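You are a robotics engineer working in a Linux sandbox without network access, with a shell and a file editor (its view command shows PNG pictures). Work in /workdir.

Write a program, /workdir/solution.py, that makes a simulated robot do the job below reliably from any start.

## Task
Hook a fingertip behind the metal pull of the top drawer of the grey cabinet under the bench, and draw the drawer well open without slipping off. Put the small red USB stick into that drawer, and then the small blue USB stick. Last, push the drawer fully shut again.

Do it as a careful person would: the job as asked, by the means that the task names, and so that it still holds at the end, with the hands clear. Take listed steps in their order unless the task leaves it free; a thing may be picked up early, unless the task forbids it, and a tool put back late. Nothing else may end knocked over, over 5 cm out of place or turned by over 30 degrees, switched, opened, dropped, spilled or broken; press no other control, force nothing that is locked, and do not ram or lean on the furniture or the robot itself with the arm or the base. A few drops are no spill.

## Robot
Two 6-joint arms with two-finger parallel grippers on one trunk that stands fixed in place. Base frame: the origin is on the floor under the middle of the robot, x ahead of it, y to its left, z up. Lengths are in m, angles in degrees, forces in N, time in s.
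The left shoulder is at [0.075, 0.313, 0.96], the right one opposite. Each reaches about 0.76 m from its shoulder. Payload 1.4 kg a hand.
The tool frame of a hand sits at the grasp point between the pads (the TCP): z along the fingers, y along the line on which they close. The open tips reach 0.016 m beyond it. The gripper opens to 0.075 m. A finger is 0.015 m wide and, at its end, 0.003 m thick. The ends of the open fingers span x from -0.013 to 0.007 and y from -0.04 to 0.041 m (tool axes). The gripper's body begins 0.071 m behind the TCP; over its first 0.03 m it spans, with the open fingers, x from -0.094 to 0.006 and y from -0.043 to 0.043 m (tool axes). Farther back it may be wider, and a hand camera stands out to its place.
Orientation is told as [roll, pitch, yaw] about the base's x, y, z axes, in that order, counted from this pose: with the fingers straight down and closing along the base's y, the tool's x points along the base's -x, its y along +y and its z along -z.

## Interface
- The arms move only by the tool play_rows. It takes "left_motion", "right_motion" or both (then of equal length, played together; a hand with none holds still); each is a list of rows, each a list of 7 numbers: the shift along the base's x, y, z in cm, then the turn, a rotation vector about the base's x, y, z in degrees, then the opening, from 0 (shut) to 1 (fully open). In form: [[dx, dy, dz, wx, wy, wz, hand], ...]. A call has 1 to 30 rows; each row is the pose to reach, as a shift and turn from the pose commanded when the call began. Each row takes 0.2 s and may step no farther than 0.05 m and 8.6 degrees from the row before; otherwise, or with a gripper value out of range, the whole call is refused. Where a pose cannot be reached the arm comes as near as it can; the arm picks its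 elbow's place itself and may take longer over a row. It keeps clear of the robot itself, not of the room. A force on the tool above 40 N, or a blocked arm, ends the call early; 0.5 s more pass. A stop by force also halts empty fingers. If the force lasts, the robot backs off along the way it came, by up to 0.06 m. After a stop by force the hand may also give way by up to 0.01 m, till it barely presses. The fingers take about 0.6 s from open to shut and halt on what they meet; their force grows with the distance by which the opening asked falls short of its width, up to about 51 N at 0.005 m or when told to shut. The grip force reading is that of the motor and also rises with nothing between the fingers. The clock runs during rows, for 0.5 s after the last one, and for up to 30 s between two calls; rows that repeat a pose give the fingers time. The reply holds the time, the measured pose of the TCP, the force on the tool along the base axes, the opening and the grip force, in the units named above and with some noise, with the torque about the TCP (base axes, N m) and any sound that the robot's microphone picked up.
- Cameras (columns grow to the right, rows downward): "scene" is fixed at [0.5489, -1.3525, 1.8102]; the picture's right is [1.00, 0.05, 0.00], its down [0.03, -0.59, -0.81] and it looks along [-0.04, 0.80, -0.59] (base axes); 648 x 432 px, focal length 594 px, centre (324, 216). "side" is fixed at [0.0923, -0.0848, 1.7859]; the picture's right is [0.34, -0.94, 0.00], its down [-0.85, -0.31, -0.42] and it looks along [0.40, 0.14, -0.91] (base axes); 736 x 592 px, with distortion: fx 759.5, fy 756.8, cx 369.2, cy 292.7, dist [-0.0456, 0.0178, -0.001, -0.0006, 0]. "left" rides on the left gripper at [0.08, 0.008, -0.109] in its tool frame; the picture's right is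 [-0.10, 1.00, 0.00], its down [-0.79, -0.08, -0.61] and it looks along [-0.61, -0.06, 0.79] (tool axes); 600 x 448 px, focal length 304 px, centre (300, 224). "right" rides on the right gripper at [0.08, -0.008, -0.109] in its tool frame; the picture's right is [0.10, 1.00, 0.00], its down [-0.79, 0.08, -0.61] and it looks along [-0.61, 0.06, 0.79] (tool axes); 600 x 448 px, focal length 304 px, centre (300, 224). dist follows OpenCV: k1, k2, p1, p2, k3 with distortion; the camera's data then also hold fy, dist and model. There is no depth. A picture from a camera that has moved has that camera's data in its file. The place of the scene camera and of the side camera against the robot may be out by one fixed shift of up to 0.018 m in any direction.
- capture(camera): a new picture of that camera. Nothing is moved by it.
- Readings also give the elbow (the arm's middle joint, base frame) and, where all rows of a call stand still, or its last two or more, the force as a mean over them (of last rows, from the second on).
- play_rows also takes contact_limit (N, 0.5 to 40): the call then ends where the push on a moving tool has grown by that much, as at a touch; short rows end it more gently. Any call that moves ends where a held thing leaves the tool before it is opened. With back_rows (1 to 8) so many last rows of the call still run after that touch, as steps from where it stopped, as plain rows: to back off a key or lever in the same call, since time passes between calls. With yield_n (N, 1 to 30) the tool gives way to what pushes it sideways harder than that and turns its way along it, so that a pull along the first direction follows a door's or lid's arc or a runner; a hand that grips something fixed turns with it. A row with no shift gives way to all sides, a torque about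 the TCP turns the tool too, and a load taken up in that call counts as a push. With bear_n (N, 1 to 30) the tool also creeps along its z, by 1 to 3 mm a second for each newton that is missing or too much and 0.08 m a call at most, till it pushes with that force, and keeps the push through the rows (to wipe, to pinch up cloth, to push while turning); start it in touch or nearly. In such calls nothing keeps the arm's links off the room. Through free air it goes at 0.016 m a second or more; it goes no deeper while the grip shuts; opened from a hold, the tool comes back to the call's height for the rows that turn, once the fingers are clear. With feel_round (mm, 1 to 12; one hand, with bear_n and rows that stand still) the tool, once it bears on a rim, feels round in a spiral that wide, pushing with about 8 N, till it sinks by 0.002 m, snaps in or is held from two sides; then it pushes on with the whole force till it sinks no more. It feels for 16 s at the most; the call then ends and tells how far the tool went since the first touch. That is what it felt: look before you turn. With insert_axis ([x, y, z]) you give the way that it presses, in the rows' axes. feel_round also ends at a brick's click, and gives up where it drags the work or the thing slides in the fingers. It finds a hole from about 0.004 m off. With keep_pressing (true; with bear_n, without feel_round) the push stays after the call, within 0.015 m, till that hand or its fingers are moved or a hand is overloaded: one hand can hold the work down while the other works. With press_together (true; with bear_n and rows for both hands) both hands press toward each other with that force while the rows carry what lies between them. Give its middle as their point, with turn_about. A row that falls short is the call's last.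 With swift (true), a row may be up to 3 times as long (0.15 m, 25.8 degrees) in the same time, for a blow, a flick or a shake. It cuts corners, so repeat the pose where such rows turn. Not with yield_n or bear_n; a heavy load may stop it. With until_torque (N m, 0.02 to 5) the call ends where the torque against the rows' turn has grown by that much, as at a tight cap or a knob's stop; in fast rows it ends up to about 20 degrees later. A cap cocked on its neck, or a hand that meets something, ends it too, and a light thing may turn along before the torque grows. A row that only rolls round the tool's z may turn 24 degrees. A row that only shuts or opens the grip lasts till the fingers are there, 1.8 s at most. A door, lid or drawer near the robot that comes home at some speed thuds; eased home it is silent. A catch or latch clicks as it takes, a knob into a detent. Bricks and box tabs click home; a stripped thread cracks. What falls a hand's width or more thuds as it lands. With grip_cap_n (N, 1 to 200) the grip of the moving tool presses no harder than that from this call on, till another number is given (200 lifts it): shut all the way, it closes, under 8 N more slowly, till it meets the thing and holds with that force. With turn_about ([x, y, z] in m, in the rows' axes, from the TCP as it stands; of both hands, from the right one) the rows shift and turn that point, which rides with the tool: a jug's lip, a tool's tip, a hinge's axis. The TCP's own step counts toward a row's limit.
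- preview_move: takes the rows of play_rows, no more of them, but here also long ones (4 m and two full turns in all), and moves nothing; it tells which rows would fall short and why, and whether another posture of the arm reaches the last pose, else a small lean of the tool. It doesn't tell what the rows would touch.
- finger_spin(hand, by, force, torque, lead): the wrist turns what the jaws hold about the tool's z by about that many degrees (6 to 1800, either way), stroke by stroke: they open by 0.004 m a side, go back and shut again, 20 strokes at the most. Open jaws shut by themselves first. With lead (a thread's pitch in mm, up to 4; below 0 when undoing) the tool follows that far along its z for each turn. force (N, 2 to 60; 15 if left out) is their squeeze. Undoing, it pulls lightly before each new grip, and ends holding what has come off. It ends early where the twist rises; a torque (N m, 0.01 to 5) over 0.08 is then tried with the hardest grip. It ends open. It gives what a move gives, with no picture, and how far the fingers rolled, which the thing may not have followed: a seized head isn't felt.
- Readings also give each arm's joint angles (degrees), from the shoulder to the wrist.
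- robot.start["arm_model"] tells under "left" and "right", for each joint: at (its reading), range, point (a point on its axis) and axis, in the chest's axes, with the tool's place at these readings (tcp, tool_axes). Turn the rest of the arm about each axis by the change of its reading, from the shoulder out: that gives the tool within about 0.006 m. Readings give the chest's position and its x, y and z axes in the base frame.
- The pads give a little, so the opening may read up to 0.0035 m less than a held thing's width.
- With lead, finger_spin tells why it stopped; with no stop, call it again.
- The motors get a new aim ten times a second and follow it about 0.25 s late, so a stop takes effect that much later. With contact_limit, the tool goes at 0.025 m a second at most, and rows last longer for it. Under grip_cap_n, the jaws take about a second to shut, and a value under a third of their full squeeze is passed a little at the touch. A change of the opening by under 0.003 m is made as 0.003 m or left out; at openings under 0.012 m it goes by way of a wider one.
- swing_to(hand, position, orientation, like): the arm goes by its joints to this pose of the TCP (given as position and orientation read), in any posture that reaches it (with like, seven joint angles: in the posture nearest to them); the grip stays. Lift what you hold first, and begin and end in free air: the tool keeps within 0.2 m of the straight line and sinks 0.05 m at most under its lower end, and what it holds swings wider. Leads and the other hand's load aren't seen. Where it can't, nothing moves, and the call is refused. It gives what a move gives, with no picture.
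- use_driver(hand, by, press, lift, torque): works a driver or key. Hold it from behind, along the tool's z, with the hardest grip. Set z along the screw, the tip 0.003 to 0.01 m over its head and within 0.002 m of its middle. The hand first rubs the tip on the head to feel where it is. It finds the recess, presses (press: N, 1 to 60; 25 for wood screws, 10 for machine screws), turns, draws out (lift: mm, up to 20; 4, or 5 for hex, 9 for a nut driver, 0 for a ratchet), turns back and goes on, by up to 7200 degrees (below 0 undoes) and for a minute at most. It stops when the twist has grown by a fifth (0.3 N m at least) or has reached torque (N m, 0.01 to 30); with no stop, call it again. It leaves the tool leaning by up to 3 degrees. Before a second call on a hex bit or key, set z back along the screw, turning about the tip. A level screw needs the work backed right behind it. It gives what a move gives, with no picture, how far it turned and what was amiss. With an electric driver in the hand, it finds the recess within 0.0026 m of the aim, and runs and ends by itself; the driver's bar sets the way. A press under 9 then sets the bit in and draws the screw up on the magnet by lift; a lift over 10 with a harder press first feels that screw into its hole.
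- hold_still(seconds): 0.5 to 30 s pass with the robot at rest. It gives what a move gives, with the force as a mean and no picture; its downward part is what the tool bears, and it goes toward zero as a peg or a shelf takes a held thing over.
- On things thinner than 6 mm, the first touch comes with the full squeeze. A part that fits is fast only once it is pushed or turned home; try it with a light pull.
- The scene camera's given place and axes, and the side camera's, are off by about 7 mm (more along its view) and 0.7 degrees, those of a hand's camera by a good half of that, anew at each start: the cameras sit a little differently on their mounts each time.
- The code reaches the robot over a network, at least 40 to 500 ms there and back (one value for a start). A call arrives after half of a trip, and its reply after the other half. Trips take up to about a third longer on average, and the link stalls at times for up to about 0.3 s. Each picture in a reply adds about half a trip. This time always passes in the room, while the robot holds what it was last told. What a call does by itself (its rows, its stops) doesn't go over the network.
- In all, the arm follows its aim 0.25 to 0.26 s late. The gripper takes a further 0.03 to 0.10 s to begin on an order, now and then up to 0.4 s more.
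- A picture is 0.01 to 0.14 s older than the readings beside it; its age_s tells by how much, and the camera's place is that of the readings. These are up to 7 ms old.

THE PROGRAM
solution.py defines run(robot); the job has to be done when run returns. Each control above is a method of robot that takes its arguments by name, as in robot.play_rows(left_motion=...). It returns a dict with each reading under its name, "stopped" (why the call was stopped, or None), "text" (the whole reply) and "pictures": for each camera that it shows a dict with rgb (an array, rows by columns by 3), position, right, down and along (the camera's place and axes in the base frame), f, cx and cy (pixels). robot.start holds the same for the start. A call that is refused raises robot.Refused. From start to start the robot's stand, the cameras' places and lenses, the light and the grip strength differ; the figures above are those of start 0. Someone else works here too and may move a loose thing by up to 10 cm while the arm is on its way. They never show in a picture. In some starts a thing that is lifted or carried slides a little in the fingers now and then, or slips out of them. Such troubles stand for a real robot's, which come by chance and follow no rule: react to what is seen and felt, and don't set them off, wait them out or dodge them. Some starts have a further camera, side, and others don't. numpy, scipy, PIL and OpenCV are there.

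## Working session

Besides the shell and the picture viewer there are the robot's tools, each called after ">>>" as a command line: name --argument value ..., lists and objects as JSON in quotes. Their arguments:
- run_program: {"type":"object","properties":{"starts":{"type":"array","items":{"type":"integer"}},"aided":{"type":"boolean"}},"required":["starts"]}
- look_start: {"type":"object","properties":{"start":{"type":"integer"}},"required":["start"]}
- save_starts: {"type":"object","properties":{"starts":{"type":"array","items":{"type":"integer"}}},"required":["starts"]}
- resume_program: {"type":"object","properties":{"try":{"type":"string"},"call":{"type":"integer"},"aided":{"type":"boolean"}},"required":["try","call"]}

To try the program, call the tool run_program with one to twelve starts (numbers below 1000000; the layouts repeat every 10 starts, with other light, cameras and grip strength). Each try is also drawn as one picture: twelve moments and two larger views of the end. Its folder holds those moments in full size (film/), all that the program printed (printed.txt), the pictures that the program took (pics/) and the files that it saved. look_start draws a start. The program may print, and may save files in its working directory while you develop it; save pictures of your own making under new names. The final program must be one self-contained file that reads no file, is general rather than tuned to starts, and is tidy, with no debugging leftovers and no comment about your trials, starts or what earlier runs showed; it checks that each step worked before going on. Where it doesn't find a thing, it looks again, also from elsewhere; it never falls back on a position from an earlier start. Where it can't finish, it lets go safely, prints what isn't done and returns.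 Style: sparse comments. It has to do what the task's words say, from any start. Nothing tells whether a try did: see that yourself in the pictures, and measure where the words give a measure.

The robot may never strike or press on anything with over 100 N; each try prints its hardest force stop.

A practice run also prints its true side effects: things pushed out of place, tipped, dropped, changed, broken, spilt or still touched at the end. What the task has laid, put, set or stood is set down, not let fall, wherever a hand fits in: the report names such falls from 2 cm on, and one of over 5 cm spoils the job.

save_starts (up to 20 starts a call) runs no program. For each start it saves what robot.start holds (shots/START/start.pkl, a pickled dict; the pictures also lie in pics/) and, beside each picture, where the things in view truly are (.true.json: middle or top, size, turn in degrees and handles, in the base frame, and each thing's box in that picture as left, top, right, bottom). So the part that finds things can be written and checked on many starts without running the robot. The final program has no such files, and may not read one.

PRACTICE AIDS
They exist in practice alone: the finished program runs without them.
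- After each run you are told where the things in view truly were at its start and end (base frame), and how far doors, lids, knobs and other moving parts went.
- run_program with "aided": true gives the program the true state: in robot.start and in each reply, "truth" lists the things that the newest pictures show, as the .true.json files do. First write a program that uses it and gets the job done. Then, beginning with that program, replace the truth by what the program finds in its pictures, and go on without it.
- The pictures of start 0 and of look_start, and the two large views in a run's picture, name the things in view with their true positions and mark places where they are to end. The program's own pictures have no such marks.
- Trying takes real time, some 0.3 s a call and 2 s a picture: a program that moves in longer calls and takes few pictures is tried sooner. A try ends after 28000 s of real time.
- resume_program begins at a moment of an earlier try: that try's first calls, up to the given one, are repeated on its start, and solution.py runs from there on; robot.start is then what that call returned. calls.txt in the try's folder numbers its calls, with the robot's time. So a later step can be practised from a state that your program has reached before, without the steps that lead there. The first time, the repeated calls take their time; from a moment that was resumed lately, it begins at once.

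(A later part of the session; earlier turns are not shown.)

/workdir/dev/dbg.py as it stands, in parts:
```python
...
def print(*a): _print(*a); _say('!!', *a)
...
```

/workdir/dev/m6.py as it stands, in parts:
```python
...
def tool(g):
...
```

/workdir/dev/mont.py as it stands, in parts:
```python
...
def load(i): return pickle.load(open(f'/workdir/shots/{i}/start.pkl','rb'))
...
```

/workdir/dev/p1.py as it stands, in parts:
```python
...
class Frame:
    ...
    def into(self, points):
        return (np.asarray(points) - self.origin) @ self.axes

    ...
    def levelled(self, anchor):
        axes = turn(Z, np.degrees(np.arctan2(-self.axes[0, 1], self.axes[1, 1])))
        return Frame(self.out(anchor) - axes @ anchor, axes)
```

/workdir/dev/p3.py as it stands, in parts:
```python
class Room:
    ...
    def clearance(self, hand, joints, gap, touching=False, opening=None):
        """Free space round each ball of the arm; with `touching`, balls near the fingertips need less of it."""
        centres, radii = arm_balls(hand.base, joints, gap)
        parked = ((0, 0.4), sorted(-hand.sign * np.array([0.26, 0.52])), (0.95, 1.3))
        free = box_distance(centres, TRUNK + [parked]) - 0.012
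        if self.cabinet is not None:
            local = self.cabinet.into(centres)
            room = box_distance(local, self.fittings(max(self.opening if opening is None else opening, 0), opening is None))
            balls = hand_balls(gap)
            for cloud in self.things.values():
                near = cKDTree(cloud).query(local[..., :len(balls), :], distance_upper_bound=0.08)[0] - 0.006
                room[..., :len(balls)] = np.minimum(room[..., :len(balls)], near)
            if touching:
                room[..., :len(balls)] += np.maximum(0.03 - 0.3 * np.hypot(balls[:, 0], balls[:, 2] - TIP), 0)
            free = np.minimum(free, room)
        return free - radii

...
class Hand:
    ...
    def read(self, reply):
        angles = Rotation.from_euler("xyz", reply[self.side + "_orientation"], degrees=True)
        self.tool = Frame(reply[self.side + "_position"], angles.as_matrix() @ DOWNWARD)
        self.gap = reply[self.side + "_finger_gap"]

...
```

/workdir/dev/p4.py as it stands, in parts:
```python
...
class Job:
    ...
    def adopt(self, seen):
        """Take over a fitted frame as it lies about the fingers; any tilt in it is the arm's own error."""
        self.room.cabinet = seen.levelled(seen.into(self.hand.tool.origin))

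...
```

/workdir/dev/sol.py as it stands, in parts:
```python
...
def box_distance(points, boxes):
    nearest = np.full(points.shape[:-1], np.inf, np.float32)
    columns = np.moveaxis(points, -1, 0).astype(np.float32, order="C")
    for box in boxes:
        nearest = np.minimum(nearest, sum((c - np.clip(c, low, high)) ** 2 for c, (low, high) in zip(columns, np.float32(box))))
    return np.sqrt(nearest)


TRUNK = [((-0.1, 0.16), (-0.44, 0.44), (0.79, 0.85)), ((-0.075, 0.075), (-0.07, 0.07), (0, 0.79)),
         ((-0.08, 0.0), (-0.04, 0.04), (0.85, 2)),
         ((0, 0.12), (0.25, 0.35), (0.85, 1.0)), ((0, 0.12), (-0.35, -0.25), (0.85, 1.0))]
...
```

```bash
_wrap(G, 'mount_error', lambda r, *a: f"{(r[0] * 1e3).round(1)} q{r[1]:.2f}")
_wrap(G, 'plan_slide', lambda r, *a: f"{r[0].side} n{len(r[1])}/{len(a[2])} {[_eul(x).tolist() for x in r[1][::4]]}")
_wrap(G, 'plan_grasp', lambda r, *a: f"{r[0].side} {_eul(r[1])} {r[2]}")
_wrap(G, 'plan_view', lambda r, room, h, *a: f"{h.side} {r[0]:.1f} eye{room.cabinet.into(r[1].out(h.mount.origin))}")
_wrap(G, 'plan_carry', lambda r, room, *a: f"{room.cabinet.into(r[1].origin)} {_eul(r[1].axes)}")
_wrap(Job, 'adopt', lambda r, j, s: f"{j.room.cabinet.out([.04, 0, PULL_Z])}")
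_wrap(Job, '__init__', lambda r, j, *a: _J.update(job=j))
_run = run
def run(robot):
    _J['r'] = _R(robot)
    try: _run(_J['r'])
    finally:
        pickle.dump(_L, open('log.pkl', 'wb')); open('trace.txt', 'w').write('\n'.join(_T))
EOF
cat > build.sh <<'EOF'
cd /workdir/dev; cat p1.py p2.py p2b.py k3.py p3.py p4.py > sol.py
if [ "$1" = final ]; then cp sol.py ../solution.py; else cat sol.py dbg.py > ../solution.py; fi
EOF
sh build.sh; cat > t10.py <<'EOF'
import time
from geo import load,truth
from sol import *
np.set_printoptions(precision=3,suppress=True,linewidth=220)
def trueframe(i):
    h,u,st=truth(i%10);return Frame(h*[1,1,0]-u*.04,np.array([u,np.cross(Z,u),Z]).T)
def eul(R): return Rotation.from_matrix(R @ DOWNWARD).as_euler('yxz', degrees=True).round()
class Rb:
    def __init__(s,i):s.start=load(i)
if __name__=='__main__':
 for i in range(3):
    j=Job(Rb(i));r=j.room;r.cabinet=F=trueframe(i);t=time.time()
    h,P=plan_slide(r,j.hands,np.linspace(0,.34,18),False);print(i,'pull',h.side,len(P),[eul(p).tolist() for p in P[::3]],time.time()-t)
    r.opening=.315
    h,P=plan_slide(r,j.hands,np.linspace(0,.33,17),True);print(i,'push',h.side,len(P),[eul(p).tolist() for p in P[::3]])
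    a=np.linspace(0,6.3,40);c=np.r_[polyline([(.219,-.09,.52),(.219,.05,.52)],.004),np.c_[.055+.056*np.cos(a),.056*np.sin(a),0*a+.52]];r.things['drawer']=np.r_[c,c+.014*Z]
    for y in(-.05,-.15):
        t=time.time();S=Frame(F.out([-.062,y,.74]),F.axes);h,A,g=plan_grasp(r,j.hands,S);h.tool=Frame(tips_on(A,S.origin+.035*Z,g),A)
        print(' grasp',h.side,eul(F.axes.T@A),g,joints_for(h.base,h.tool.origin,A).round(),time.time()-t);t=time.time()
        w,s=plan_carry(r,h,S.axes);l=F.into(s.origin);print(' place',l,eul(F.axes.T@s.axes),joints_for(h.base,s.origin,s.axes).round(),time.time()-t)
        r.things['drawer']=np.r_[r.things['drawer'],polyline([l+.025*(F.axes.T@s.axes)[:,0]*[1,1,0],l-.025*(F.axes.T@s.axes)[:,0]*[1,1,0]],.004)]
EOF
python t10.py
```

```text
0 pull left 18 [[-45.0, 25.0, 90.0], [-45.0, 20.0, 90.0], [-40.0, 10.0, 90.0], [-40.0, 10.0, 90.0], [-40.0, 10.0, 90.0], [-40.0, 4.0, 90.0]] 0.27564167976379395
0 push left 17 [[-45.0, 19.0, 90.0], [-40.0, 6.0, 90.0], [-40.0, 5.0, 90.0], [-40.0, 5.0, 90.0], [-40.0, 4.0, 90.0], [-40.0, -1.0, 83.0]]
 grasp left [-45.  -4. 172.] 0.046 [-21.  67.  38.  45.  35. -49.] 0.022295475006103516
 place [ 0.158 -0.081  0.533] [-29.  -4.  82.] [-31.  88.  56.  10. -14.  18.] 0.04751706123352051
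 grasp left [-20.   0. 180.] 0.046 [-10.  62.  40.  67.  16. -53.] 0.0410921573638916
 place [ 0.107 -0.09   0.531] [-36.   0. 180.] [-35.  98.  31.  44.  35. -78.] 0.03324246406555176
1 pull left 18 [[-30.0, 25.0, 90.0], [-29.0, 20.0, 90.0], [-25.0, 10.0, 90.0], [-25.0, 10.0, 90.0], [-25.0, 10.0, 90.0], [-30.0, 9.0, 90.0]] 0.28077268600463867
1 push left 17 [[-29.0, 19.0, 90.0], [-25.0, 10.0, 90.0], [-25.0, 10.0, 90.0], [-25.0, 10.0, 90.0], [-25.0, 6.0, 90.0], [-25.0, -1.0, 90.0]]
 grasp left [-30.  -4. 180.] 0.046 [-15.  64.  37.  60.  24. -57.] 0.036225318908691406
 place [0.162 0.024 0.532] [-30.  -4. 120.] [-36.  96.  36.  18.   7. -20.] 0.06164193153381348
 grasp left [ -5.   0. 180.] 0.046 [ -2.  63.  38.  76.   4. -47.] 0.05612754821777344
 place [ 0.161 -0.077  0.532] [-13.   0. 120.] [-33.  87.  54.  26.   4. -17.] 0.05571269989013672
2 pull left 18 [[-15.0, 35.0, 90.0], [-15.0, 30.0, 90.0], [-15.0, 15.0, 90.0], [-15.0, 10.0, 90.0], [-25.0, 10.0, 90.0], [-39.0, 9.0, 90.0]] 0.3500685691833496
2 push left 17 [[-4.0, -34.0, -90.0], [-0.0, -20.0, -90.0], [0.0, -10.0, -90.0], [1.0, -10.0, -90.0], [6.0, -6.0, -90.0], [11.0, 5.0, -90.0]]
 grasp right [-10.   0. 180.] 0.046 [11. 61. 41. 72. -8. 56.] 0.0674436092376709
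 place [ 0.161 -0.029  0.532] [ -10.    0. -135.] [37. 82. 70. 20. -6. 37.] 0.11055874824523926
 grasp right [ -35.    4. -172.] 0.046 [ 23.  66.  34.  57. -28.  55.] 0.0324244499206543
 place [0.159 0.08  0.533] [-27.   4. -82.] [ 31.  78. 113. -35.  13. -18.] 0.06727862358093262
```

>>> run_program --starts '[0,1,2]' --aided true

```text
start 0: the program ran to its end; ended at 79 s after 30 calls; force stops 0; side effects: none; picture: runs/010_start0/film.png
truly, at the start (base frame, m): top parts cabinet drawer middle [0.743, 0.177, 0.536], slid to 0.0 (shut 0.0, open 0.375); usb stick middle [0.647, 0.152, 0.744], turned -45.0 degrees; usb stick middle [0.577, 0.223, 0.744], turned -45.0 degrees
truly, at the end (base frame, m): top parts cabinet drawer middle [0.743, 0.177, 0.536], slid to 0.0 (shut 0.0, open 0.375); usb stick middle [0.647, 0.152, 0.744], turned -45.0 degrees; usb stick middle [0.577, 0.223, 0.744], turned -45.0 degrees
truly, parts that move: top parts cabinet drawer slides from 0 (shut) to 375 (open) mm: 0 at the start, 0 to 0 on the way, 0 at the end
Looking again: no hand can get a view
Looking again: no hand can get a view
Looking again: no hand can get a view
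Looking again: no hand can get a view
Looking again: no hand can get a view
Trouble: the cabinet was not found
Looking again: no hand can get a view
Looking again: no hand can get a view
Looking again: no hand can get a view
Looking again: no hand can get a view
Looking again: no hand can get a view
Trouble: the cabinet was not found
Not done: find the cabinet, open the top drawer, put the red stick in, put the blue stick in, shut the drawer

start 1: the program ran to its end; ended at 74 s after 30 calls; force stops 0; side effects: none; picture: runs/010_start1/film.png
truly, at the start (base frame, m): top parts cabinet drawer middle [0.707, 0.212, 0.536], slid to 0.0 (shut 0.0, open 0.375); usb stick middle [0.612, 0.188, 0.744], turned -45.0 degrees; usb stick middle [0.541, 0.258, 0.744], turned -45.0 degrees
truly, at the end (base frame, m): top parts cabinet drawer middle [0.707, 0.212, 0.536], slid to 0.0 (shut 0.0, open 0.375); usb stick middle [0.612, 0.188, 0.744], turned -45.0 degrees; usb stick middle [0.541, 0.258, 0.744], turned -45.0 degrees
truly, parts that move: top parts cabinet drawer slides from 0 (shut) to 375 (open) mm: 0 at the start, 0 to 0 on the way, 0 at the end
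Looking again: no hand can get a view
Looking again: no hand can get a view
Looking again: no hand can get a view
Looking again: no hand can get a view
Trouble: the cabinet was not found
Looking again: no hand can get a view
Looking again: no hand can get a view
Looking again: neither hand can follow the drawer's pull
Looking again: no hand can get a view
Looking again: no hand can get a view
Trouble: the cabinet was not found
Not done: find the cabinet, open the top drawer, put the red stick in, put the blue stick in, shut the drawer

start 2: the program ran to its end; ended at 75 s after 30 calls; force stops 0; side effects: none; picture: runs/010_start2/film.png
truly, at the start (base frame, m): top parts cabinet drawer middle [0.566, -0.283, 0.536], slid to 0.0 (shut 0.0, open 0.375); usb stick middle [0.541, -0.188, 0.744], turned -135.0 degrees; usb stick middle [0.612, -0.117, 0.744], turned -135.0 degrees; coin cell middle [0.503, -0.532, 0.752], turned -135.0 degrees; screwdriver middle [0.633, -0.442, 0.751], turned -133.0 degrees; wide supply plug middle [0.694, -0.375, 0.745], turned -150.0 degrees; spare motherboard middle [0.559, -0.604, 0.76], turned -135.0 degrees; processor middle [0.59, -0.626, 0.753], turned -135.0 degrees
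truly, at the end (base frame, m): top parts cabinet drawer middle [0.566, -0.283, 0.536], slid to 0.0 (shut 0.0, open 0.375); usb stick middle [0.541, -0.188, 0.744], turned -135.0 degrees; usb stick middle [0.612, -0.117, 0.744], turned -135.0 degrees; coin cell middle [0.503, -0.532, 0.752], turned -135.0 degrees; screwdriver middle [0.633, -0.442, 0.751], turned -133.0 degrees; spare motherboard middle [0.559, -0.604, 0.76], turned -135.0 degrees; solid state drive middle [0.258, -0.782, 0.743], turned -130.0 degrees
truly, parts that move: top parts cabinet drawer slides from 0 (shut) to 375 (open) mm: 0 at the start, 0 to 0 on the way, 0 at the end
Looking again: no hand can get a view
Looking again: no hand can get a view
Looking again: no hand can get a view
Looking again: no hand can get a view
Looking again: no hand can get a view
Trouble: the cabinet was not found
Looking again: no hand can get a view
Looking again: no hand can get a view
Looking again: no hand can get a view
Looking again: no hand can get a view
Looking again: no hand can get a view
Trouble: the cabinet was not found
Not done: find the cabinet, open the top drawer, put the red stick in, put the blue stick in, shut the drawer
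```

```bash
cd /workdir/dev && python - <<'EOF'
s=open('p3.py').read()
s=s.replace("free = box_distance(centres, TRUNK + [parked]) - 0.012\n","free = 3 * (box_distance(centres, TRUNK + [parked]) - radii - 0.012)\n").replace("free = np.minimum(free, room)\n        return free - radii","free = np.minimum(free, room - radii)\n        return free")
open('p3.py','w').write(s)
EOF
sh build.sh; python t10.py; head -30 ../runs/010_start0/trace.txt
```

```text
0 pull left 18 [[-45.0, 25.0, 90.0], [-45.0, 20.0, 90.0], [-40.0, 10.0, 90.0], [-40.0, 10.0, 90.0], [-40.0, 10.0, 90.0], [-45.0, 9.0, 90.0]] 0.26668787002563477
0 push left 17 [[-45.0, 19.0, 90.0], [-40.0, 6.0, 90.0], [-40.0, 5.0, 90.0], [-40.0, 5.0, 90.0], [-40.0, 4.0, 90.0], [-45.0, -1.0, 90.0]]
 grasp left [-45.  -4. 172.] 0.046 [-21.  67.  38.  45.  35. -49.] 0.024338483810424805
 place [ 0.158 -0.081  0.533] [-29.  -4.  82.] [-31.  88.  56.  10. -14.  18.] 0.05606341361999512
 grasp left [-20.   0. 180.] 0.046 [-10.  62.  40.  67.  16. -53.] 0.05286884307861328
 place [ 0.107 -0.09   0.531] [-36.   0. 180.] [-35.  98.  31.  44.  35. -78.] 0.041203975677490234
1 pull left 18 [[-30.0, 25.0, 90.0], [-29.0, 20.0, 90.0], [-25.0, 10.0, 90.0], [-25.0, 10.0, 90.0], [-25.0, 10.0, 90.0], [-30.0, 10.0, 90.0]] 0.32938289642333984
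1 push left 17 [[-29.0, 19.0, 90.0], [-25.0, 10.0, 90.0], [-25.0, 10.0, 90.0], [-25.0, 10.0, 90.0], [-25.0, 6.0, 90.0], [-30.0, 4.0, 90.0]]
 grasp left [-30.  -4. 180.] 0.046 [-15.  64.  37.  60.  24. -57.] 0.034393310546875
 place [0.162 0.024 0.532] [-30.  -4. 120.] [-36.  96.  36.  18.   7. -20.] 0.061424970626831055
 grasp left [ -5.   0. 180.] 0.046 [ -2.  63.  38.  76.   4. -47.] 0.056123971939086914
 place [ 0.161 -0.077  0.532] [-13.   0. 120.] [-33.  87.  54.  26.   4. -17.] 0.05542397499084473
2 pull left 18 [[-15.0, 35.0, 90.0], [-15.0, 30.0, 90.0], [-15.0, 15.0, 90.0], [-15.0, 10.0, 90.0], [-20.0, 10.0, 90.0], [-35.0, 10.0, 90.0]] 0.34874701499938965
2 push left 17 [[-4.0, -34.0, -90.0], [-0.0, -20.0, -90.0], [0.0, -10.0, -90.0], [1.0, -10.0, -90.0], [5.0, -9.0, -90.0], [11.0, -0.0, -90.0]]
 grasp right [-10.   0. 180.] 0.046 [11. 61. 41. 72. -8. 56.] 0.05952191352844238
 place [0.162 0.076 0.532] [ -10.    0. -150.] [ 34.  75. 100.  -2.  -8.  49.] 0.10069870948791504
 grasp right [ -35.    4. -172.] 0.046 [ 23.  66.  34.  57. -28.  55.] 0.0290524959564209
 place [ 0.148 -0.07   0.533] [ -27.    4. -127.] [ 39.  81.  77.  -4. -10.  29.] 0.06973838806152344
   __init__ None [0.0s]
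   mount_error [ 5.5  1.  -6.2] q0.40 [0.0s]
   mount_error [-0.5 -1.7 -4.5] q0.57 [0.0s]
   fit_cabinet [0.634 0.063 0.528] [  -0.     0.1 -136.2] op-0.0000 q0.39 e89 [0.1s]
   fit_cabinet [0.625 0.056 0.554] [   0.1    0.4 -134.1] op-0.0000 q0.39 e92 [0.1s]
   fit_cabinet [0.63  0.06  0.543] [  -0.1   -0.2 -135. ] op0.0000 q0.44 e100 [0.1s]
   fit_cabinet [0.615 0.052 0.544] [  -0.7    0.7 -134.6] op-0.0000 q0.34 e68 [0.1s]
   fit_cabinet [0.611 0.015 0.584] [  -0.7    0.6 -136.2] op0.0000 q0.33 e63 [0.1s]
   fit_cabinet [0.617 0.063 0.532] [  -0.6    0.5 -134.2] op-0.0000 q0.33 e65 [0.1s]
   plan_slide left n18/18 [[-50.0, 25.0, 90.0], [-46.0, 15.0, 90.0], [-40.0, 10.0, 90.0], [-40.0, 10.0, 90.0], [-44.0, 4.0, 90.0]] [0.3s]
   play 1 r t7.5 n13 p[ 253.4 -401.6  980.7] lag[ 3.3 -1.7  0.7][-0.4 -0.1 -0.1] F[3.2, -0.6, 1.0] g0.075 e95 [0.0s]
   plan_view left inf eye[-0.218  0.148  1.095] [0.0s]
   plan_view right inf eye[-0.208 -0.274  1.046] [0.0s]
!! Looking again: no hand can get a view
   play 2 l t10.1 n9 p[251.1 403.7 979.9] lag[ 1.   3.6 -0.1][ 0.2 -0.3 -0.1] F[2.5, 2.7, 1.4] g0.075 e95 [0.0s]
3 PIC 0 side ['find_cabinet', 'search_views', 'fixed_views'] [0.0, [0.647, 0.152, 0.744], [0.577, 0.223, 0.744]]
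4 PIC 1 scene ['find_cabinet', 'search_views', 'fixed_views'] [0.0, [0.647, 0.152, 0.744], [0.577, 0.223, 0.744]]
   fit_cabinet [0.634 0.063 0.527] [  -0.     0.  -136.2] op-0.0000 q0.39 e91 [0.1s]
   fit_cabinet [0.625 0.057 0.554] [   0.1    0.4 -134.1] op-0.0000 q0.39 e92 [0.1s]
   fit_cabinet [0.625 0.057 0.551] [   0.1    0.4 -134.1] op-0.0000 q0.44 e100 [0.1s]
   fit_cabinet [0.615 0.049 0.546] [  -0.7    0.7 -134.5] op-0.0000 q0.33 e66 [0.1s]
   fit_cabinet [0.617 0.065 0.53 ] [  -0.5    0.4 -134.3] op-0.0000 q0.33 e65 [0.1s]
   fit_cabinet [ 0.496 -0.086  0.554] [  -0.1   -0.9 -177.3] op0.0000 q0.33 e15 [0.0s]
   plan_slide left n18/18 [[-50.0, 25.0, 90.0], [-46.0, 15.0, 90.0], [-40.0, 10.0, 90.0], [-44.0, 10.0, 90.0], [-44.0, 0.0, 90.0]] [0.3s]
   plan_view left inf eye[-0.03   0.213  0.936] [0.0s]
   plan_view right inf eye[-0.219  0.144  0.908] [0.0s]
!! Looking again: no hand can get a view
   play 5 l t17.4 n11 p[255.2 187.2 976.3] lag[-2.4  1.1  1.1][-0.2  0.5  0.1] F[-2.1, 3.4, -2.1] g0.075 e92 [0.0s]
6 PIC 2 left ['find_cabinet', 'search_views', 'look'] [0.0, [0.647, 0.152, 0.744], [0.577, 0.223, 0.744]]
   mount_error [ 5.4  1.1 -5.7] q0.73 [0.0s]
```

>>> run_program --starts '[0,1,2]' --aided true

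```text
start 0: the program crashed; ended at 53 s after 20 calls; force stops 0; side effects: none; picture: runs/011_start0/film.png
truly, at the start (base frame, m): top parts cabinet drawer middle [0.743, 0.177, 0.536], slid to 0.0 (shut 0.0, open 0.375); usb stick middle [0.647, 0.152, 0.744], turned -45.0 degrees; usb stick middle [0.577, 0.223, 0.744], turned -45.0 degrees
truly, at the end (base frame, m): top parts cabinet drawer middle [0.529, -0.036, 0.536], slid to 0.3019 (shut 0.0, open 0.375); usb stick middle [0.647, 0.152, 0.744], turned -45.0 degrees; top parts cabinet drawer inside top [0.586, 0.021, 0.516], turned -45.0 degrees; usb stick middle [0.577, 0.223, 0.744], turned -45.0 degrees; pen middle [0.482, -0.054, 0.521], turned -34.0 degrees; masking tape middle [0.613, 0.048, 0.528], turned -13.0 degrees
truly, parts that move: top parts cabinet drawer slides from 0 (shut) to 375 (open) mm: 0 at the start, 0 to 301.9 on the way, 301.9 at the end; second parts cabinet drawer slides from 0 (shut) to 375 (open) mm: 0 at the start, 0 to 0 on the way, 0 at the end; third parts cabinet drawer slides from 0 (shut) to 375 (open) mm: 0 at the start, 0 to 0 on the way, 0 at the end; fourth parts cabinet drawer slides from 0 (shut) to 375 (open) mm: 0 at the start, 0 to 0 on the way, 0 at the end; fifth parts cabinet drawer slides from 0 (shut) to 375 (open) mm: 0 at the start, 0 to 0 on the way, 0 at the end
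Done: find the cabinet
Traceback (most recent call last):
  File "solution.py", line 1101, in run
    try: _run(_J['r'])
         ~~~~^^^^^^^^^
  File "solution.py", line 1050, in run
    while steps and attempt(robot, *steps[0][1:]):
                    ~~~~~~~^^^^^^^^^^^^^^^^^^^^^^
  File "solution.py", line 1036, in attempt
    step()
    ~~~~^^
  File "solution.py", line 877, in open_drawer
    self.view_drawer(anywhere=True)
    ~~~~~~~~~~~~~~~~^^^^^^^^^^^^^^^
  File "solution.py", line 835, in view_drawer
    view = self.look_from((0.26, aside, 0.92), (0.17, 0, TRAY_FLOOR))
  File "solution.py", line 778, in look_from
    return hand.look()
           ~~~~~~~~~^^
  File "solution.py", line 679, in look
    picture = picture or self.robot.capture(camera=self.side)["pictures"][self.side]
                         ~~~~~~~~~~~~~~~~~~^^^^^^^^^^^^^^^^^^
  File "solution.py", line 1073, in capture
    _say(s.n, 'PIC', len(_L) - 1, camera, who[-3:], [(t.get('now', t['centre'])) for t in d.get('truth', []) if 'drawer' in t['name'] or 'usb' in t['name']])
                                                                   ~^^^^^^^^^^
KeyError: 'centre'

start 1: the program crashed; ended at 43 s after 19 calls; force stops 0; side effects: none; picture: runs/011_start1/film.png
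truly, at the start (base frame, m): top parts cabinet drawer middle [0.707, 0.212, 0.536], slid to 0.0 (shut 0.0, open 0.375); usb stick middle [0.612, 0.188, 0.744], turned -45.0 degrees; usb stick middle [0.541, 0.258, 0.744], turned -45.0 degrees
truly, at the end (base frame, m): top parts cabinet drawer middle [0.545, 0.05, 0.536], slid to 0.23 (shut 0.0, open 0.375); usb stick middle [0.612, 0.188, 0.744], turned -45.0 degrees; top parts cabinet drawer inside top [0.602, 0.107, 0.516], turned -45.0 degrees; usb stick middle [0.541, 0.258, 0.744], turned -45.0 degrees; pen middle [0.498, 0.033, 0.521], turned -34.0 degrees; masking tape middle [0.629, 0.135, 0.528], turned -13.0 degrees
truly, parts that move: top parts cabinet drawer slides from 0 (shut) to 375 (open) mm: 0 at the start, 0 to 230 on the way, 230 at the end; second parts cabinet drawer slides from 0 (shut) to 375 (open) mm: 0 at the start, 0 to 0 on the way, 0 at the end; third parts cabinet drawer slides from 0 (shut) to 375 (open) mm: 0 at the start, 0 to 0 on the way, 0 at the end; fourth parts cabinet drawer slides from 0 (shut) to 375 (open) mm: 0 at the start, 0 to 0 on the way, 0 at the end; fifth parts cabinet drawer slides from 0 (shut) to 375 (open) mm: 0 at the start, 0 to 0 on the way, 0 at the end
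Done: find the cabinet
Trouble: the left arm stopped: row 6 (row 6: the arm would meet the robot's body; short by 0.008 m and 1.0 degrees)
Traceback (most recent call last):
  File "solution.py", line 1101, in run
    try: _run(_J['r'])
         ~~~~^^^^^^^^^
  File "solution.py", line 1050, in run
    while steps and attempt(robot, *steps[0][1:]):
                    ~~~~~~~^^^^^^^^^^^^^^^^^^^^^^
  File "solution.py", line 1036, in attempt
    step()
    ~~~~^^
  File "solution.py", line 851, in open_drawer
    elif self.view_drawer(anywhere=True) and room.opening > WELL_OPEN:
         ~~~~~~~~~~~~~~~~^^^^^^^^^^^^^^^
  File "solution.py", line 835, in view_drawer
    view = self.look_from((0.26, aside, 0.92), (0.17, 0, TRAY_FLOOR))
  File "solution.py", line 778, in look_from
    return hand.look()
           ~~~~~~~~~^^
  File "solution.py", line 679, in look
    picture = picture or self.robot.capture(camera=self.side)["pictures"][self.side]
                         ~~~~~~~~~~~~~~~~~~^^^^^^^^^^^^^^^^^^
  File "solution.py", line 1073, in capture
    _say(s.n, 'PIC', len(_L) - 1, camera, who[-3:], [(t.get('now', t['centre'])) for t in d.get('truth', []) if 'drawer' in t['name'] or 'usb' in t['name']])
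                                                                   ~^^^^^^^^^^
KeyError: 'centre'

start 2: the program crashed; ended at 45 s after 18 calls; force stops 0; side effects: none; picture: runs/011_start2/film.png
truly, at the start (base frame, m): top parts cabinet drawer middle [0.566, -0.283, 0.536], slid to 0.0 (shut 0.0, open 0.375); usb stick middle [0.541, -0.188, 0.744], turned -135.0 degrees; usb stick middle [0.612, -0.117, 0.744], turned -135.0 degrees; coin cell middle [0.503, -0.532, 0.752], turned -135.0 degrees; screwdriver middle [0.633, -0.442, 0.751], turned -133.0 degrees; wide supply plug middle [0.694, -0.375, 0.745], turned -150.0 degrees; spare motherboard middle [0.559, -0.604, 0.76], turned -135.0 degrees; processor middle [0.59, -0.626, 0.753], turned -135.0 degrees
truly, at the end (base frame, m): top parts cabinet drawer middle [0.359, -0.076, 0.536], slid to 0.293 (shut 0.0, open 0.375); usb stick middle [0.541, -0.188, 0.744], turned -135.0 degrees; top parts cabinet drawer inside top [0.416, -0.133, 0.516], turned -135.0 degrees; usb stick middle [0.612, -0.117, 0.744], turned -135.0 degrees; pen middle [0.341, -0.029, 0.521], turned -124.0 degrees; masking tape middle [0.444, -0.159, 0.528], turned -103.0 degrees
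truly, parts that move: top parts cabinet drawer slides from 0 (shut) to 375 (open) mm: 0 at the start, 0 to 293 on the way, 293 at the end; second parts cabinet drawer slides from 0 (shut) to 375 (open) mm: 0 at the start, 0 to 0 on the way, 0 at the end; third parts cabinet drawer slides from 0 (shut) to 375 (open) mm: 0 at the start, 0 to 0 on the way, 0 at the end; fourth parts cabinet drawer slides from 0 (shut) to 375 (open) mm: 0 at the start, 0 to 0 on the way, 0 at the end; fifth parts cabinet drawer slides from 0 (shut) to 375 (open) mm: 0 at the start, 0 to 0 on the way, 0 at the end
Done: find the cabinet
Traceback (most recent call last):
  File "solution.py", line 1101, in run
    try: _run(_J['r'])
         ~~~~^^^^^^^^^
  File "solution.py", line 1050, in run
    while steps and attempt(robot, *steps[0][1:]):
                    ~~~~~~~^^^^^^^^^^^^^^^^^^^^^^
  File "solution.py", line 1036, in attempt
    step()
    ~~~~^^
  File "solution.py", line 877, in open_drawer
    self.view_drawer(anywhere=True)
    ~~~~~~~~~~~~~~~~^^^^^^^^^^^^^^^
  File "solution.py", line 835, in view_drawer
    view = self.look_from((0.26, aside, 0.92), (0.17, 0, TRAY_FLOOR))
  File "solution.py", line 778, in look_from
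    return hand.look()
           ~~~~~~~~~^^
  File "solution.py", line 679, in look
    picture = picture or self.robot.capture(camera=self.side)["pictures"][self.side]
                         ~~~~~~~~~~~~~~~~~~^^^^^^^^^^^^^^^^^^
  File "solution.py", line 1073, in capture
    _say(s.n, 'PIC', len(_L) - 1, camera, who[-3:], [(t.get('now', t['centre'])) for t in d.get('truth', []) if 'drawer' in t['name'] or 'usb' in t['name']])
                                                                   ~^^^^^^^^^^
KeyError: 'centre'
```

```bash
cd /workdir/dev && sed -i "s/t.get('now', t\['centre'\])/t.get('now', t.get('centre'))/; s/if 'drawer' in t\['name'\] or/if t['name'] == 'top parts cabinet drawer' or/" dbg.py && tail -n +10 ../runs/011_start1/trace.txt | cut -c1-170; echo; grep -v fit_cab ../runs/011_start2/trace.txt | cut -c1-170; python - <<'EOF'
import pickle
L=pickle.load(open('/workdir/runs/011_start1/log.pkl','rb'));print(L[-1]['truth'])
EOF
tail -5 ../runs/011_start1/calls.txt | cut -c1-300
```

```text
   plan_slide left n18/18 [[-35.0, 25.0, 90.0], [-29.0, 11.0, 90.0], [-25.0, 10.0, 90.0], [-26.0, 10.0, 90.0], [-30.0, 6.0, 90.0]] [0.3s]
   play 1 r t7.4 n15 p[ 253.6 -402.3  979.6] lag[ 3.5 -2.2 -0.5][-0.5 -0.2 -0. ] F[3.6, -1.2, 1.8] g0.0751 e95 [0.0s]
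   plan_view left 1.8 eye[ 0.272 -0.055  0.926] [0.0s]
   plan_view right 1.4 eye[0.353 0.019 0.927] [0.0s]
   play 2 l t10.4 n12 p[459.1  24.3 841. ] lag[0.5 2.  4.2][-0.5 -0.  -0.2] F[-5.4, 3.1, -0.8] g0.0751 e55 [0.0s]
3 PIC 0 left ['find_cabinet', 'look_from', 'look'] [0.0, [0.612, 0.188, 0.744], [0.541, 0.258, 0.744]]
   mount_error [-0.9 -1.9 -0.1] q0.61 [0.0s]
   fit_cabinet [0.607 0.069 0.563] [   4.5    3.  -133.6] op-0.0000 q0.40 e96 [0.1s]
   fit_cabinet [0.607 0.069 0.563] [   4.5    3.  -133.6] op-0.0000 q0.40 e96 [0.1s]
   fit_cabinet [0.607 0.069 0.563] [   4.5    3.  -133.6] op-0.0000 q0.40 e96 [0.1s]
   adopt [0.58  0.073 0.552] [0.0s]
!! Done: find the cabinet
   plan_view left 1.1 eye[ 0.269 -0.087  0.769] [0.0s]
   plan_view right 2.9 eye[ 0.263 -0.085  0.791] [0.0s]
   play 4 l t13.5 n10 p[475.    2.8 707. ] lag[2.3 0.1 5.3][-0.7 -0.1  0.3] F[-2.9, 3.1, 0.5] g0.0751 e42 [0.0s]
5 PIC 1 left ['view_front', 'look_from', 'look'] [0.0, [0.612, 0.188, 0.744], [0.541, 0.258, 0.744], 0.0]
   mount_error [-0.8 -1.8  0.2] q0.46 [0.0s]
   fit_cabinet [0.591 0.063 0.569] [   5.6    3.  -133.7] op0.0014 q0.49 e109 [0.1s]
   fit_cabinet [0.591 0.063 0.569] [   5.6    3.  -133.7] op0.0014 q0.49 e109 [0.1s]
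   fit_cabinet [0.591 0.063 0.569] [   5.6    3.  -133.7] op0.0014 q0.49 e109 [0.1s]
   adopt [0.576 0.067 0.559] [0.0s]
   plan_slide left n18/18 [[-30.0, 25.0, 90.0], [-26.0, 11.0, 90.0], [-25.0, 10.0, 90.0], [-30.0, 10.0, 90.0], [-35.0, 5.0, 90.0]] [0.3s]
   play 6 l t17.7 n14 p[517.   10.1 620.1] lag[-0.7 -1.2  4.6][-0.  -0.4  0.2] F[-2.6, 1.8, 2.6] g0.0751 e61 [0.0s]
7 PIC 2 left ['attempt', 'open_drawer', 'look'] [0.0, [0.612, 0.188, 0.744], [0.541, 0.258, 0.744], 0.0, 0.0, 0.0]
   mount_error [-0.9 -1.8  0.2] q0.57 [0.0s]
   fit_cabinet [0.579 0.063 0.571] [   3.7    0.3 -128.6] op0.0014 q0.40 e40 [0.1s]
   fit_cabinet [0.579 0.063 0.571] [   3.7    0.3 -128.6] op0.0014 q0.40 e40 [0.0s]
   fit_cabinet [0.579 0.063 0.571] [   3.7    0.3 -128.6] op0.0014 q0.40 e40 [0.1s]
   adopt [0.577 0.065 0.57 ] [0.0s]
   play 8 l t20.4 n9 p[552.2  33.6 592.8] lag[ 1.9 -4.4  6.4][-0.5 -0.5 -0.7] F[-5.0, 3.3, 3.4] g0.0751 e49 [0.0s]
   play 9 l t21.8 n4 p[549.3  36.9 588.8] lag[ 1.6 -4.2  4.2][-0.3 -0.1 -0.6] F[0.8, -1.3, -0.4] g0.0751 e50 [0.0s]
10 PIC 3 left ['attempt', 'open_drawer', 'look'] [0.0, [0.612, 0.188, 0.744], [0.541, 0.258, 0.744], 0.0, 0.0, 0.0]
   mount_error [-0.9 -1.8  0.1] q0.66 [0.0s]
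   fit_cabinet [0.581 0.064 0.569] [   4.3    0.1 -128.5] op0.0014 q0.33 e30 [0.1s]
   fit_cabinet [0.581 0.064 0.569] [   4.3    0.1 -128.5] op0.0014 q0.33 e30 [0.0s]
   fit_cabinet [0.581 0.064 0.569] [   4.3    0.1 -128.5] op0.0014 q0.33 e30 [0.1s]
   adopt [0.58  0.065 0.569] [0.0s]
   play 11 l t23.7 n5 p[558.5  42.7 576.2] lag[ 2.5 -3.8  7.6][-0.5 -0.7 -0. ] F[-3.9, 3.0, 4.5] g0.0751 e45 [0.0s]
   play 12 l t26.3 n10 p[567.5  54.  538.7] lag[ 3.  -4.   6.5][-0.5 -0.7  0.1] F[-6.0, 3.2, 4.6] g0.0751 e35 [0.0s]
   play 13 l t29.9 n15 p[509.3 -15.3 549.3] lag[14.5 19.3  4.8][ 2.1 -1.8  1.8] F[-3.7, 8.0, 4.3] g0.0751 e28 [0.0s]
   play 14 l t33.5 n15 p[ 434.4 -101.7  541.1] lag[13.4 26.8 -3. ][ 4.1 -1.4  2.8] F[-0.5, 5.1, 4.0] g0.0751 e19 [0.0s]
   play 16 l t36.7 n4 p[ 409.6 -134.6  539.8] lag[-0.7 -5.  -0.9][-0.9 -0.5  0.1] F[6.0, -4.7, -3.1] g0.0751 e14 [0.0s]
   play 17 l t39.3 n10 p[ 390.  -162.8  601.7] lag[-10.4 -20.8  -4. ][-3.3  0.4 -2.4] F[6.4, -10.9, -7.8] g0.0751 e31 [0.0s]
!! Trouble: the left arm stopped: row 6 (row 6: the arm would meet the robot's body; short by 0.008 m and 1.0 degrees)
   plan_view left 1.1 eye[ 0.266 -0.158  0.897] [0.0s]
   plan_view right 1.9 eye[ 0.299 -0.111  0.906] [0.0s]
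   play 18 l t42.5 n13 p[396.  -33.3 809.7] lag[-11.3 -27.2  -4.1][-3.2 -3.2 -1.1] F[7.3, -7.6, -1.7] g0.0751 e46 [0.0s]

   __init__ None [0.0s]
   mount_error [-3.4  2.4 -1.2] q0.59 [0.0s]
   mount_error [-3.5 -1.1  4. ] q0.54 [0.0s]
   plan_slide right n17/18 [[5.0, -24.0, -90.0], [-4.0, -11.0, -90.0], [-5.0, -10.0, -90.0], [-5.0, -10.0, -90.0], [-0.0, 4.0, -90.0]] [0.3s]
   play 1 l t7.5 n15 p[253.  401.  979.7] lag[ 3.1  0.9 -0.4][0.1 0.  0.3] F[3.6, -0.4, 0.8] g0.0751 e95 [0.0s]
   plan_view left 1.6 eye[ 0.308 -0.039  0.939] [0.0s]
   plan_view right 1.7 eye[0.209 0.046 0.964] [0.0s]
   play 2 r t10.4 n11 p[ 373.6 -112.2  864.2] lag[-0.5 -0.3  2.4][ 0.3 -0.1  0.1] F[-4.7, -2.8, 0.6] g0.0751 e72 [0.0s]
3 PIC 0 right ['find_cabinet', 'look_from', 'look'] [0.0, [0.541, -0.188, 0.744], [0.612, -0.117, 0.744]]
   mount_error [-3.5 -1.1  4.2] q0.64 [0.0s]
   adopt [ 0.437 -0.163  0.543] [0.0s]
!! Done: find the cabinet
   plan_view left 4.8 eye[0.258 0.091 0.801] [0.0s]
   plan_view right 1.4 eye[0.271 0.09  0.768] [0.0s]
   play 4 r t13.3 n9 p[324.5 -98.6 695.8] lag[2. 2. 4.][ 0.6 -0.1 -0. ] F[0.3, -0.4, 1.1] g0.0751 e100 [0.0s]
5 PIC 1 right ['view_front', 'look_from', 'look'] [0.0, [0.541, -0.188, 0.744], [0.612, -0.117, 0.744], 0.0]
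   mount_error [-3.5 -1.1  3.7] q0.41 [0.0s]
   adopt [ 0.437 -0.159  0.553] [0.0s]
   plan_slide right n17/18 [[-5.0, -24.0, -90.0], [-5.0, -11.0, -90.0], [-5.0, -10.0, -90.0], [-4.0, -10.0, -90.0], [0.0, 4.0, -90.0]] [0.3s]
   play 6 r t17.4 n13 p[ 379.1 -105.4  616.6] lag[2.3 2.4 4.7][ 0.2 -0.8  0. ] F[-2.8, -1.5, 3.3] g0.0751 e84 [0.0s]
7 PIC 2 right ['attempt', 'open_drawer', 'look'] [0.0, [0.541, -0.188, 0.744], [0.612, -0.117, 0.744], 0.0, 0.0, 0.0]
   mount_error [-3.5 -1.1  4. ] q0.57 [0.0s]
   adopt [ 0.437 -0.154  0.556] [0.0s]
   play 8 r t20.3 n9 p[ 403.  -131.7  579.7] lag[0.5 1.5 4.3][-0.1 -0.3 -0.2] F[-1.8, -2.9, 2.8] g0.0751 e78 [0.0s]
9 PIC 3 right ['attempt', 'open_drawer', 'look'] [0.0, [0.541, -0.188, 0.744], [0.612, -0.117, 0.744], 0.0, 0.0, 0.0]
   mount_error [-3.5 -1.2  3.9] q0.59 [0.1s]
   adopt [ 0.44  -0.152  0.556] [0.0s]
   play 10 r t22.4 n5 p[ 413.6 -134.6  562.3] lag[1.5 1.2 4.1][-0.3 -0.4 -0. ] F[-2.0, -1.3, 2.8] g0.0751 e74 [0.0s]
   play 11 r t24.8 n9 p[ 421.2 -144.9  529.5] lag[0.5 1.5 4.1][-0.2 -0.3 -0.2] F[-3.1, -1.5, 1.9] g0.0751 e68 [0.0s]
   play 12 r t28.4 n15 p[357.7 -77.  535. ] lag[ 10.  -17.5  -0.4][-3.6 -2.5 -0.2] F[3.6, -1.6, -1.5] g0.0751 e71 [0.0s]
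   play 13 r t32.0 n15 p[274.    8.  538.8] lag[  5.5 -22.6   3.3][-4.1 -1.  -0.5] F[-0.9, -6.7, 4.1] g0.0751 e60 [0.0s]
   play 14 r t35.4 n14 p[206.3  78.3 543.6] lag[  6.2 -28.8  -1.4][-6.  -1.2 -0.5] F[2.7, -2.8, 1.9] g0.0751 e46 [0.0s]
   play 15 r t37.6 n8 p[205.5  70.1 538. ] lag[-3.4 -5.2 -5.6][-0.9  0.1 -0.1] F[1.4, 4.3, -3.9] g0.0751 e57 [0.0s]
   play 16 r t40.2 n10 p[209.5  70.1 602.2] lag[-2.2 -2.1 -6.4][-0.4  0.  -0.2] F[1.3, 4.3, -3.2] g0.0751 e67 [0.0s]
   plan_view left 2.4 eye[0.279 0.095 0.905] [0.0s]
   plan_view right 0.6 eye[0.237 0.121 0.898] [0.0s]
   play 17 r t45.2 n20 p[286.1 -66.2 783.5] lag[-1.2 -0.6 -3.4][-0.3  0.5 -0.4] F[-0.6, -1.0, -0.4] g0.0751 e85 [0.0s]
[{'name': 'top parts cabinet drawer', 'centre': [0.545, 0.05, 0.536], 'handles': [[0.417, -0.078, 0.552]], 'moves': 'slides', 'axis': [-0.71, -0.71, 0.0], 'now': 0.23, 'shut_open': [0.0, 0.375]}, {'name': 'usb stick', 'centre': [0.612, 0.188, 0.744], 'size': [0.018, 0.009, 0.053], 'yaw': -45.0, 'tilt': 90, 'foot_top_z': [0.74, 0.749]}, {'name': 'top parts cabinet drawer inside', 'top': [0.602, 0.107, 0.516], 'size': [0.28, 0.402], 'yaw': -45.0}, {'name': 'usb stick', 'centre': [0.541, 0.258, 0.744], 'size': [0.018, 0.009, 0.053], 'yaw': -45.0, 'tilt': 90, 'foot_top_z': [0.74, 0.749]}, {'name': 'pen', 'centre': [0.498, 0.033, 0.521], 'size': [0.142, 0.012, 0.01], 'yaw': -34.0, 'tilt': 0, 'foot_top_z': [0.515, 0.526]}, {'name': 'masking tape', 'centre': [0.629, 0.135, 0.528], 'size': [0.112, 0.112, 0.025], 'yaw': -13.0, 'tilt': 0, 'foot_top_z': [0.515, 0.54]}]
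15 35.3 s play_rows
16 36.7 s play_rows
17 39.3 s play_rows
18 42.5 s play_rows
19 42.6 s capture
```

```bash
cd /workdir/dev && python - <<'EOF'
s=open('p4.py').read()
s=s.replace("self.room.cabinet = seen.levelled(seen.into(self.hand.tool.origin))","fingers, axes = self.hand.tool.origin, self.room.cabinet.axes\n        self.room.cabinet = Frame(fingers - axes @ seen.into(fingers), axes)")
open('p4.py','w').write(s)
EOF
sh build.sh
```

```text
(no output)
```

>>> run_program --starts '[0,1,2]' --aided true

```text
start 0: the program ran to its end; ended at 303 s after 178 calls; force stops 0; side effects: none; picture: runs/012_start0/film.png
truly, at the start (base frame, m): top parts cabinet drawer middle [0.743, 0.177, 0.536], slid to 0.0 (shut 0.0, open 0.375); usb stick middle [0.647, 0.152, 0.744], turned -45.0 degrees; usb stick middle [0.577, 0.223, 0.744], turned -45.0 degrees
truly, at the end (base frame, m): top parts cabinet drawer middle [0.53, -0.035, 0.536], slid to 0.3004 (shut 0.0, open 0.375); usb stick middle [0.471, 0.036, 0.52], turned -141.0 degrees; top parts cabinet drawer inside top [0.587, 0.022, 0.516], turned -45.0 degrees; usb stick middle [0.494, 0.261, 0.744], turned -48.0 degrees
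truly, parts that move: top parts cabinet drawer slides from 0 (shut) to 375 (open) mm: 0 at the start, 0 to 300.4 on the way, 300.4 at the end; second parts cabinet drawer slides from 0 (shut) to 375 (open) mm: 0 at the start, 0 to 0 on the way, 0 at the end; third parts cabinet drawer slides from 0 (shut) to 375 (open) mm: 0 at the start, 0 to 0 on the way, 0 at the end; fourth parts cabinet drawer slides from 0 (shut) to 375 (open) mm: 0 at the start, 0 to 0 on the way, 0 at the end; fifth parts cabinet drawer slides from 0 (shut) to 375 (open) mm: 0 at the start, 0 to 0 on the way, 0 at the end
Done: find the cabinet
Done: open the top drawer
Trouble: the red stick is no longer in view
Trouble: the red stick is no longer in view
Trouble: the red stick is no longer in view
Done: put the red stick in
Trouble: the blue stick has moved
Trouble: no free spot in the drawer is within reach
Trouble: no free spot in the drawer is within reach
Trouble: no free spot in the drawer is within reach
Trouble: no free spot in the drawer is within reach
Trouble: no free spot in the drawer is within reach
Trouble: no free spot in the drawer is within reach
Not done: put the blue stick in, shut the drawer

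start 1: the program ran to its end; ended at 244 s after 128 calls; force stops 0; side effects: none; picture: runs/012_start1/film.png
truly, at the start (base frame, m): top parts cabinet drawer middle [0.707, 0.212, 0.536], slid to 0.0 (shut 0.0, open 0.375); usb stick middle [0.612, 0.188, 0.744], turned -45.0 degrees; usb stick middle [0.541, 0.258, 0.744], turned -45.0 degrees
truly, at the end (base frame, m): top parts cabinet drawer middle [0.684, 0.189, 0.536], slid to 0.0331 (shut 0.0, open 0.375); usb stick middle [0.641, 0.259, 0.52], turned -128.0 degrees; usb stick middle [0.71, 0.209, 0.52], turned -106.0 degrees
truly, parts that move: top parts cabinet drawer slides from 0 (shut) to 375 (open) mm: 0 at the start, 0 to 298.1 on the way, 33.1 at the end; second parts cabinet drawer slides from 0 (shut) to 375 (open) mm: 0 at the start, 0 to 0 on the way, 0 at the end; third parts cabinet drawer slides from 0 (shut) to 375 (open) mm: 0 at the start, 0 to 0 on the way, 0 at the end; fourth parts cabinet drawer slides from 0 (shut) to 375 (open) mm: 0 at the start, 0 to 0 on the way, 0 at the end; fifth parts cabinet drawer slides from 0 (shut) to 375 (open) mm: 0 at the start, 0 to 0 on the way, 0 at the end
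Done: find the cabinet
Done: open the top drawer
Done: put the red stick in
Done: put the blue stick in
Trouble: the cabinet is not seen where it was expected
Trouble: the cabinet is not seen where it was expected
Done: shut the drawer

start 2: the program ran to its end; ended at 196 s after 105 calls; force stops 7, the hardest at 42 N; side effects: none; picture: runs/012_start2/film.png
truly, at the start (base frame, m): top parts cabinet drawer middle [0.566, -0.283, 0.536], slid to 0.0 (shut 0.0, open 0.375); usb stick middle [0.541, -0.188, 0.744], turned -135.0 degrees; usb stick middle [0.612, -0.117, 0.744], turned -135.0 degrees; coin cell middle [0.503, -0.532, 0.752], turned -135.0 degrees; screwdriver middle [0.633, -0.442, 0.751], turned -133.0 degrees; wide supply plug middle [0.694, -0.375, 0.745], turned -150.0 degrees; spare motherboard middle [0.559, -0.604, 0.76], turned -135.0 degrees; processor middle [0.59, -0.626, 0.753], turned -135.0 degrees
truly, at the end (base frame, m): top parts cabinet drawer middle [0.365, -0.082, 0.536], slid to 0.2838 (shut 0.0, open 0.375); usb stick middle [0.412, -0.07, 0.52], turned -58.0 degrees; top parts cabinet drawer inside top [0.422, -0.139, 0.516], turned -135.0 degrees; usb stick middle [0.612, -0.117, 0.744], turned -135.0 degrees; coin cell middle [0.503, -0.532, 0.752], turned -135.0 degrees; screwdriver middle [0.633, -0.442, 0.751], turned -133.0 degrees; spare motherboard middle [0.559, -0.604, 0.76], turned -135.0 degrees; solid state drive middle [0.258, -0.782, 0.743], turned -130.0 degrees
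truly, parts that move: top parts cabinet drawer slides from 0 (shut) to 375 (open) mm: 0 at the start, 0 to 283.8 on the way, 283.8 at the end; second parts cabinet drawer slides from 0 (shut) to 375 (open) mm: 0 at the start, 0 to 0 on the way, 0 at the end; third parts cabinet drawer slides from 0 (shut) to 375 (open) mm: 0 at the start, 0 to 0 on the way, 0 at the end; fourth parts cabinet drawer slides from 0 (shut) to 375 (open) mm: 0 at the start, 0 to 0 on the way, 0 at the end; fifth parts cabinet drawer slides from 0 (shut) to 375 (open) mm: 0 at the start, 0 to 0 on the way, 0 at the end
Done: find the cabinet
Done: open the top drawer
Trouble: the right arm stopped: stopped in row 3 (right hand): the force on the tool passed its limit at 40 N (the readings are from after the stop); the commanded pose is now the measured one
Trouble: the right arm stopped: stopped in row 9 (right hand): the force on the tool passed its limit at 42 N (the readings are from after the stop); the commanded pose is now the measured one
Trouble: the right arm stopped: stopped in row 9 (right hand): the force on the tool passed its limit at 40 N (the readings are from after the stop); the commanded pose is now the measured one
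Trouble: the right arm stopped: stopped in row 9 (right hand): the force on the tool passed its limit at 40 N (the readings are from after the stop); the commanded pose is now the measured one
Trouble: the right arm stopped: stopped in row 11 (right hand): the force on the tool passed its limit at 40 N (the readings are from after the stop); the commanded pose is now the measured one
Trouble: the right arm stopped: stopped in row 7 (right hand): the force on the tool passed its limit at 40 N (the readings are from after the stop); the commanded pose is now the measured one
Trouble: the right arm stopped: stopped in row 7 (right hand): the force on the tool passed its limit at 40 N (the readings are from after the stop); the commanded pose is now the measured one
Not done: put the red stick in, put the blue stick in, shut the drawer
```

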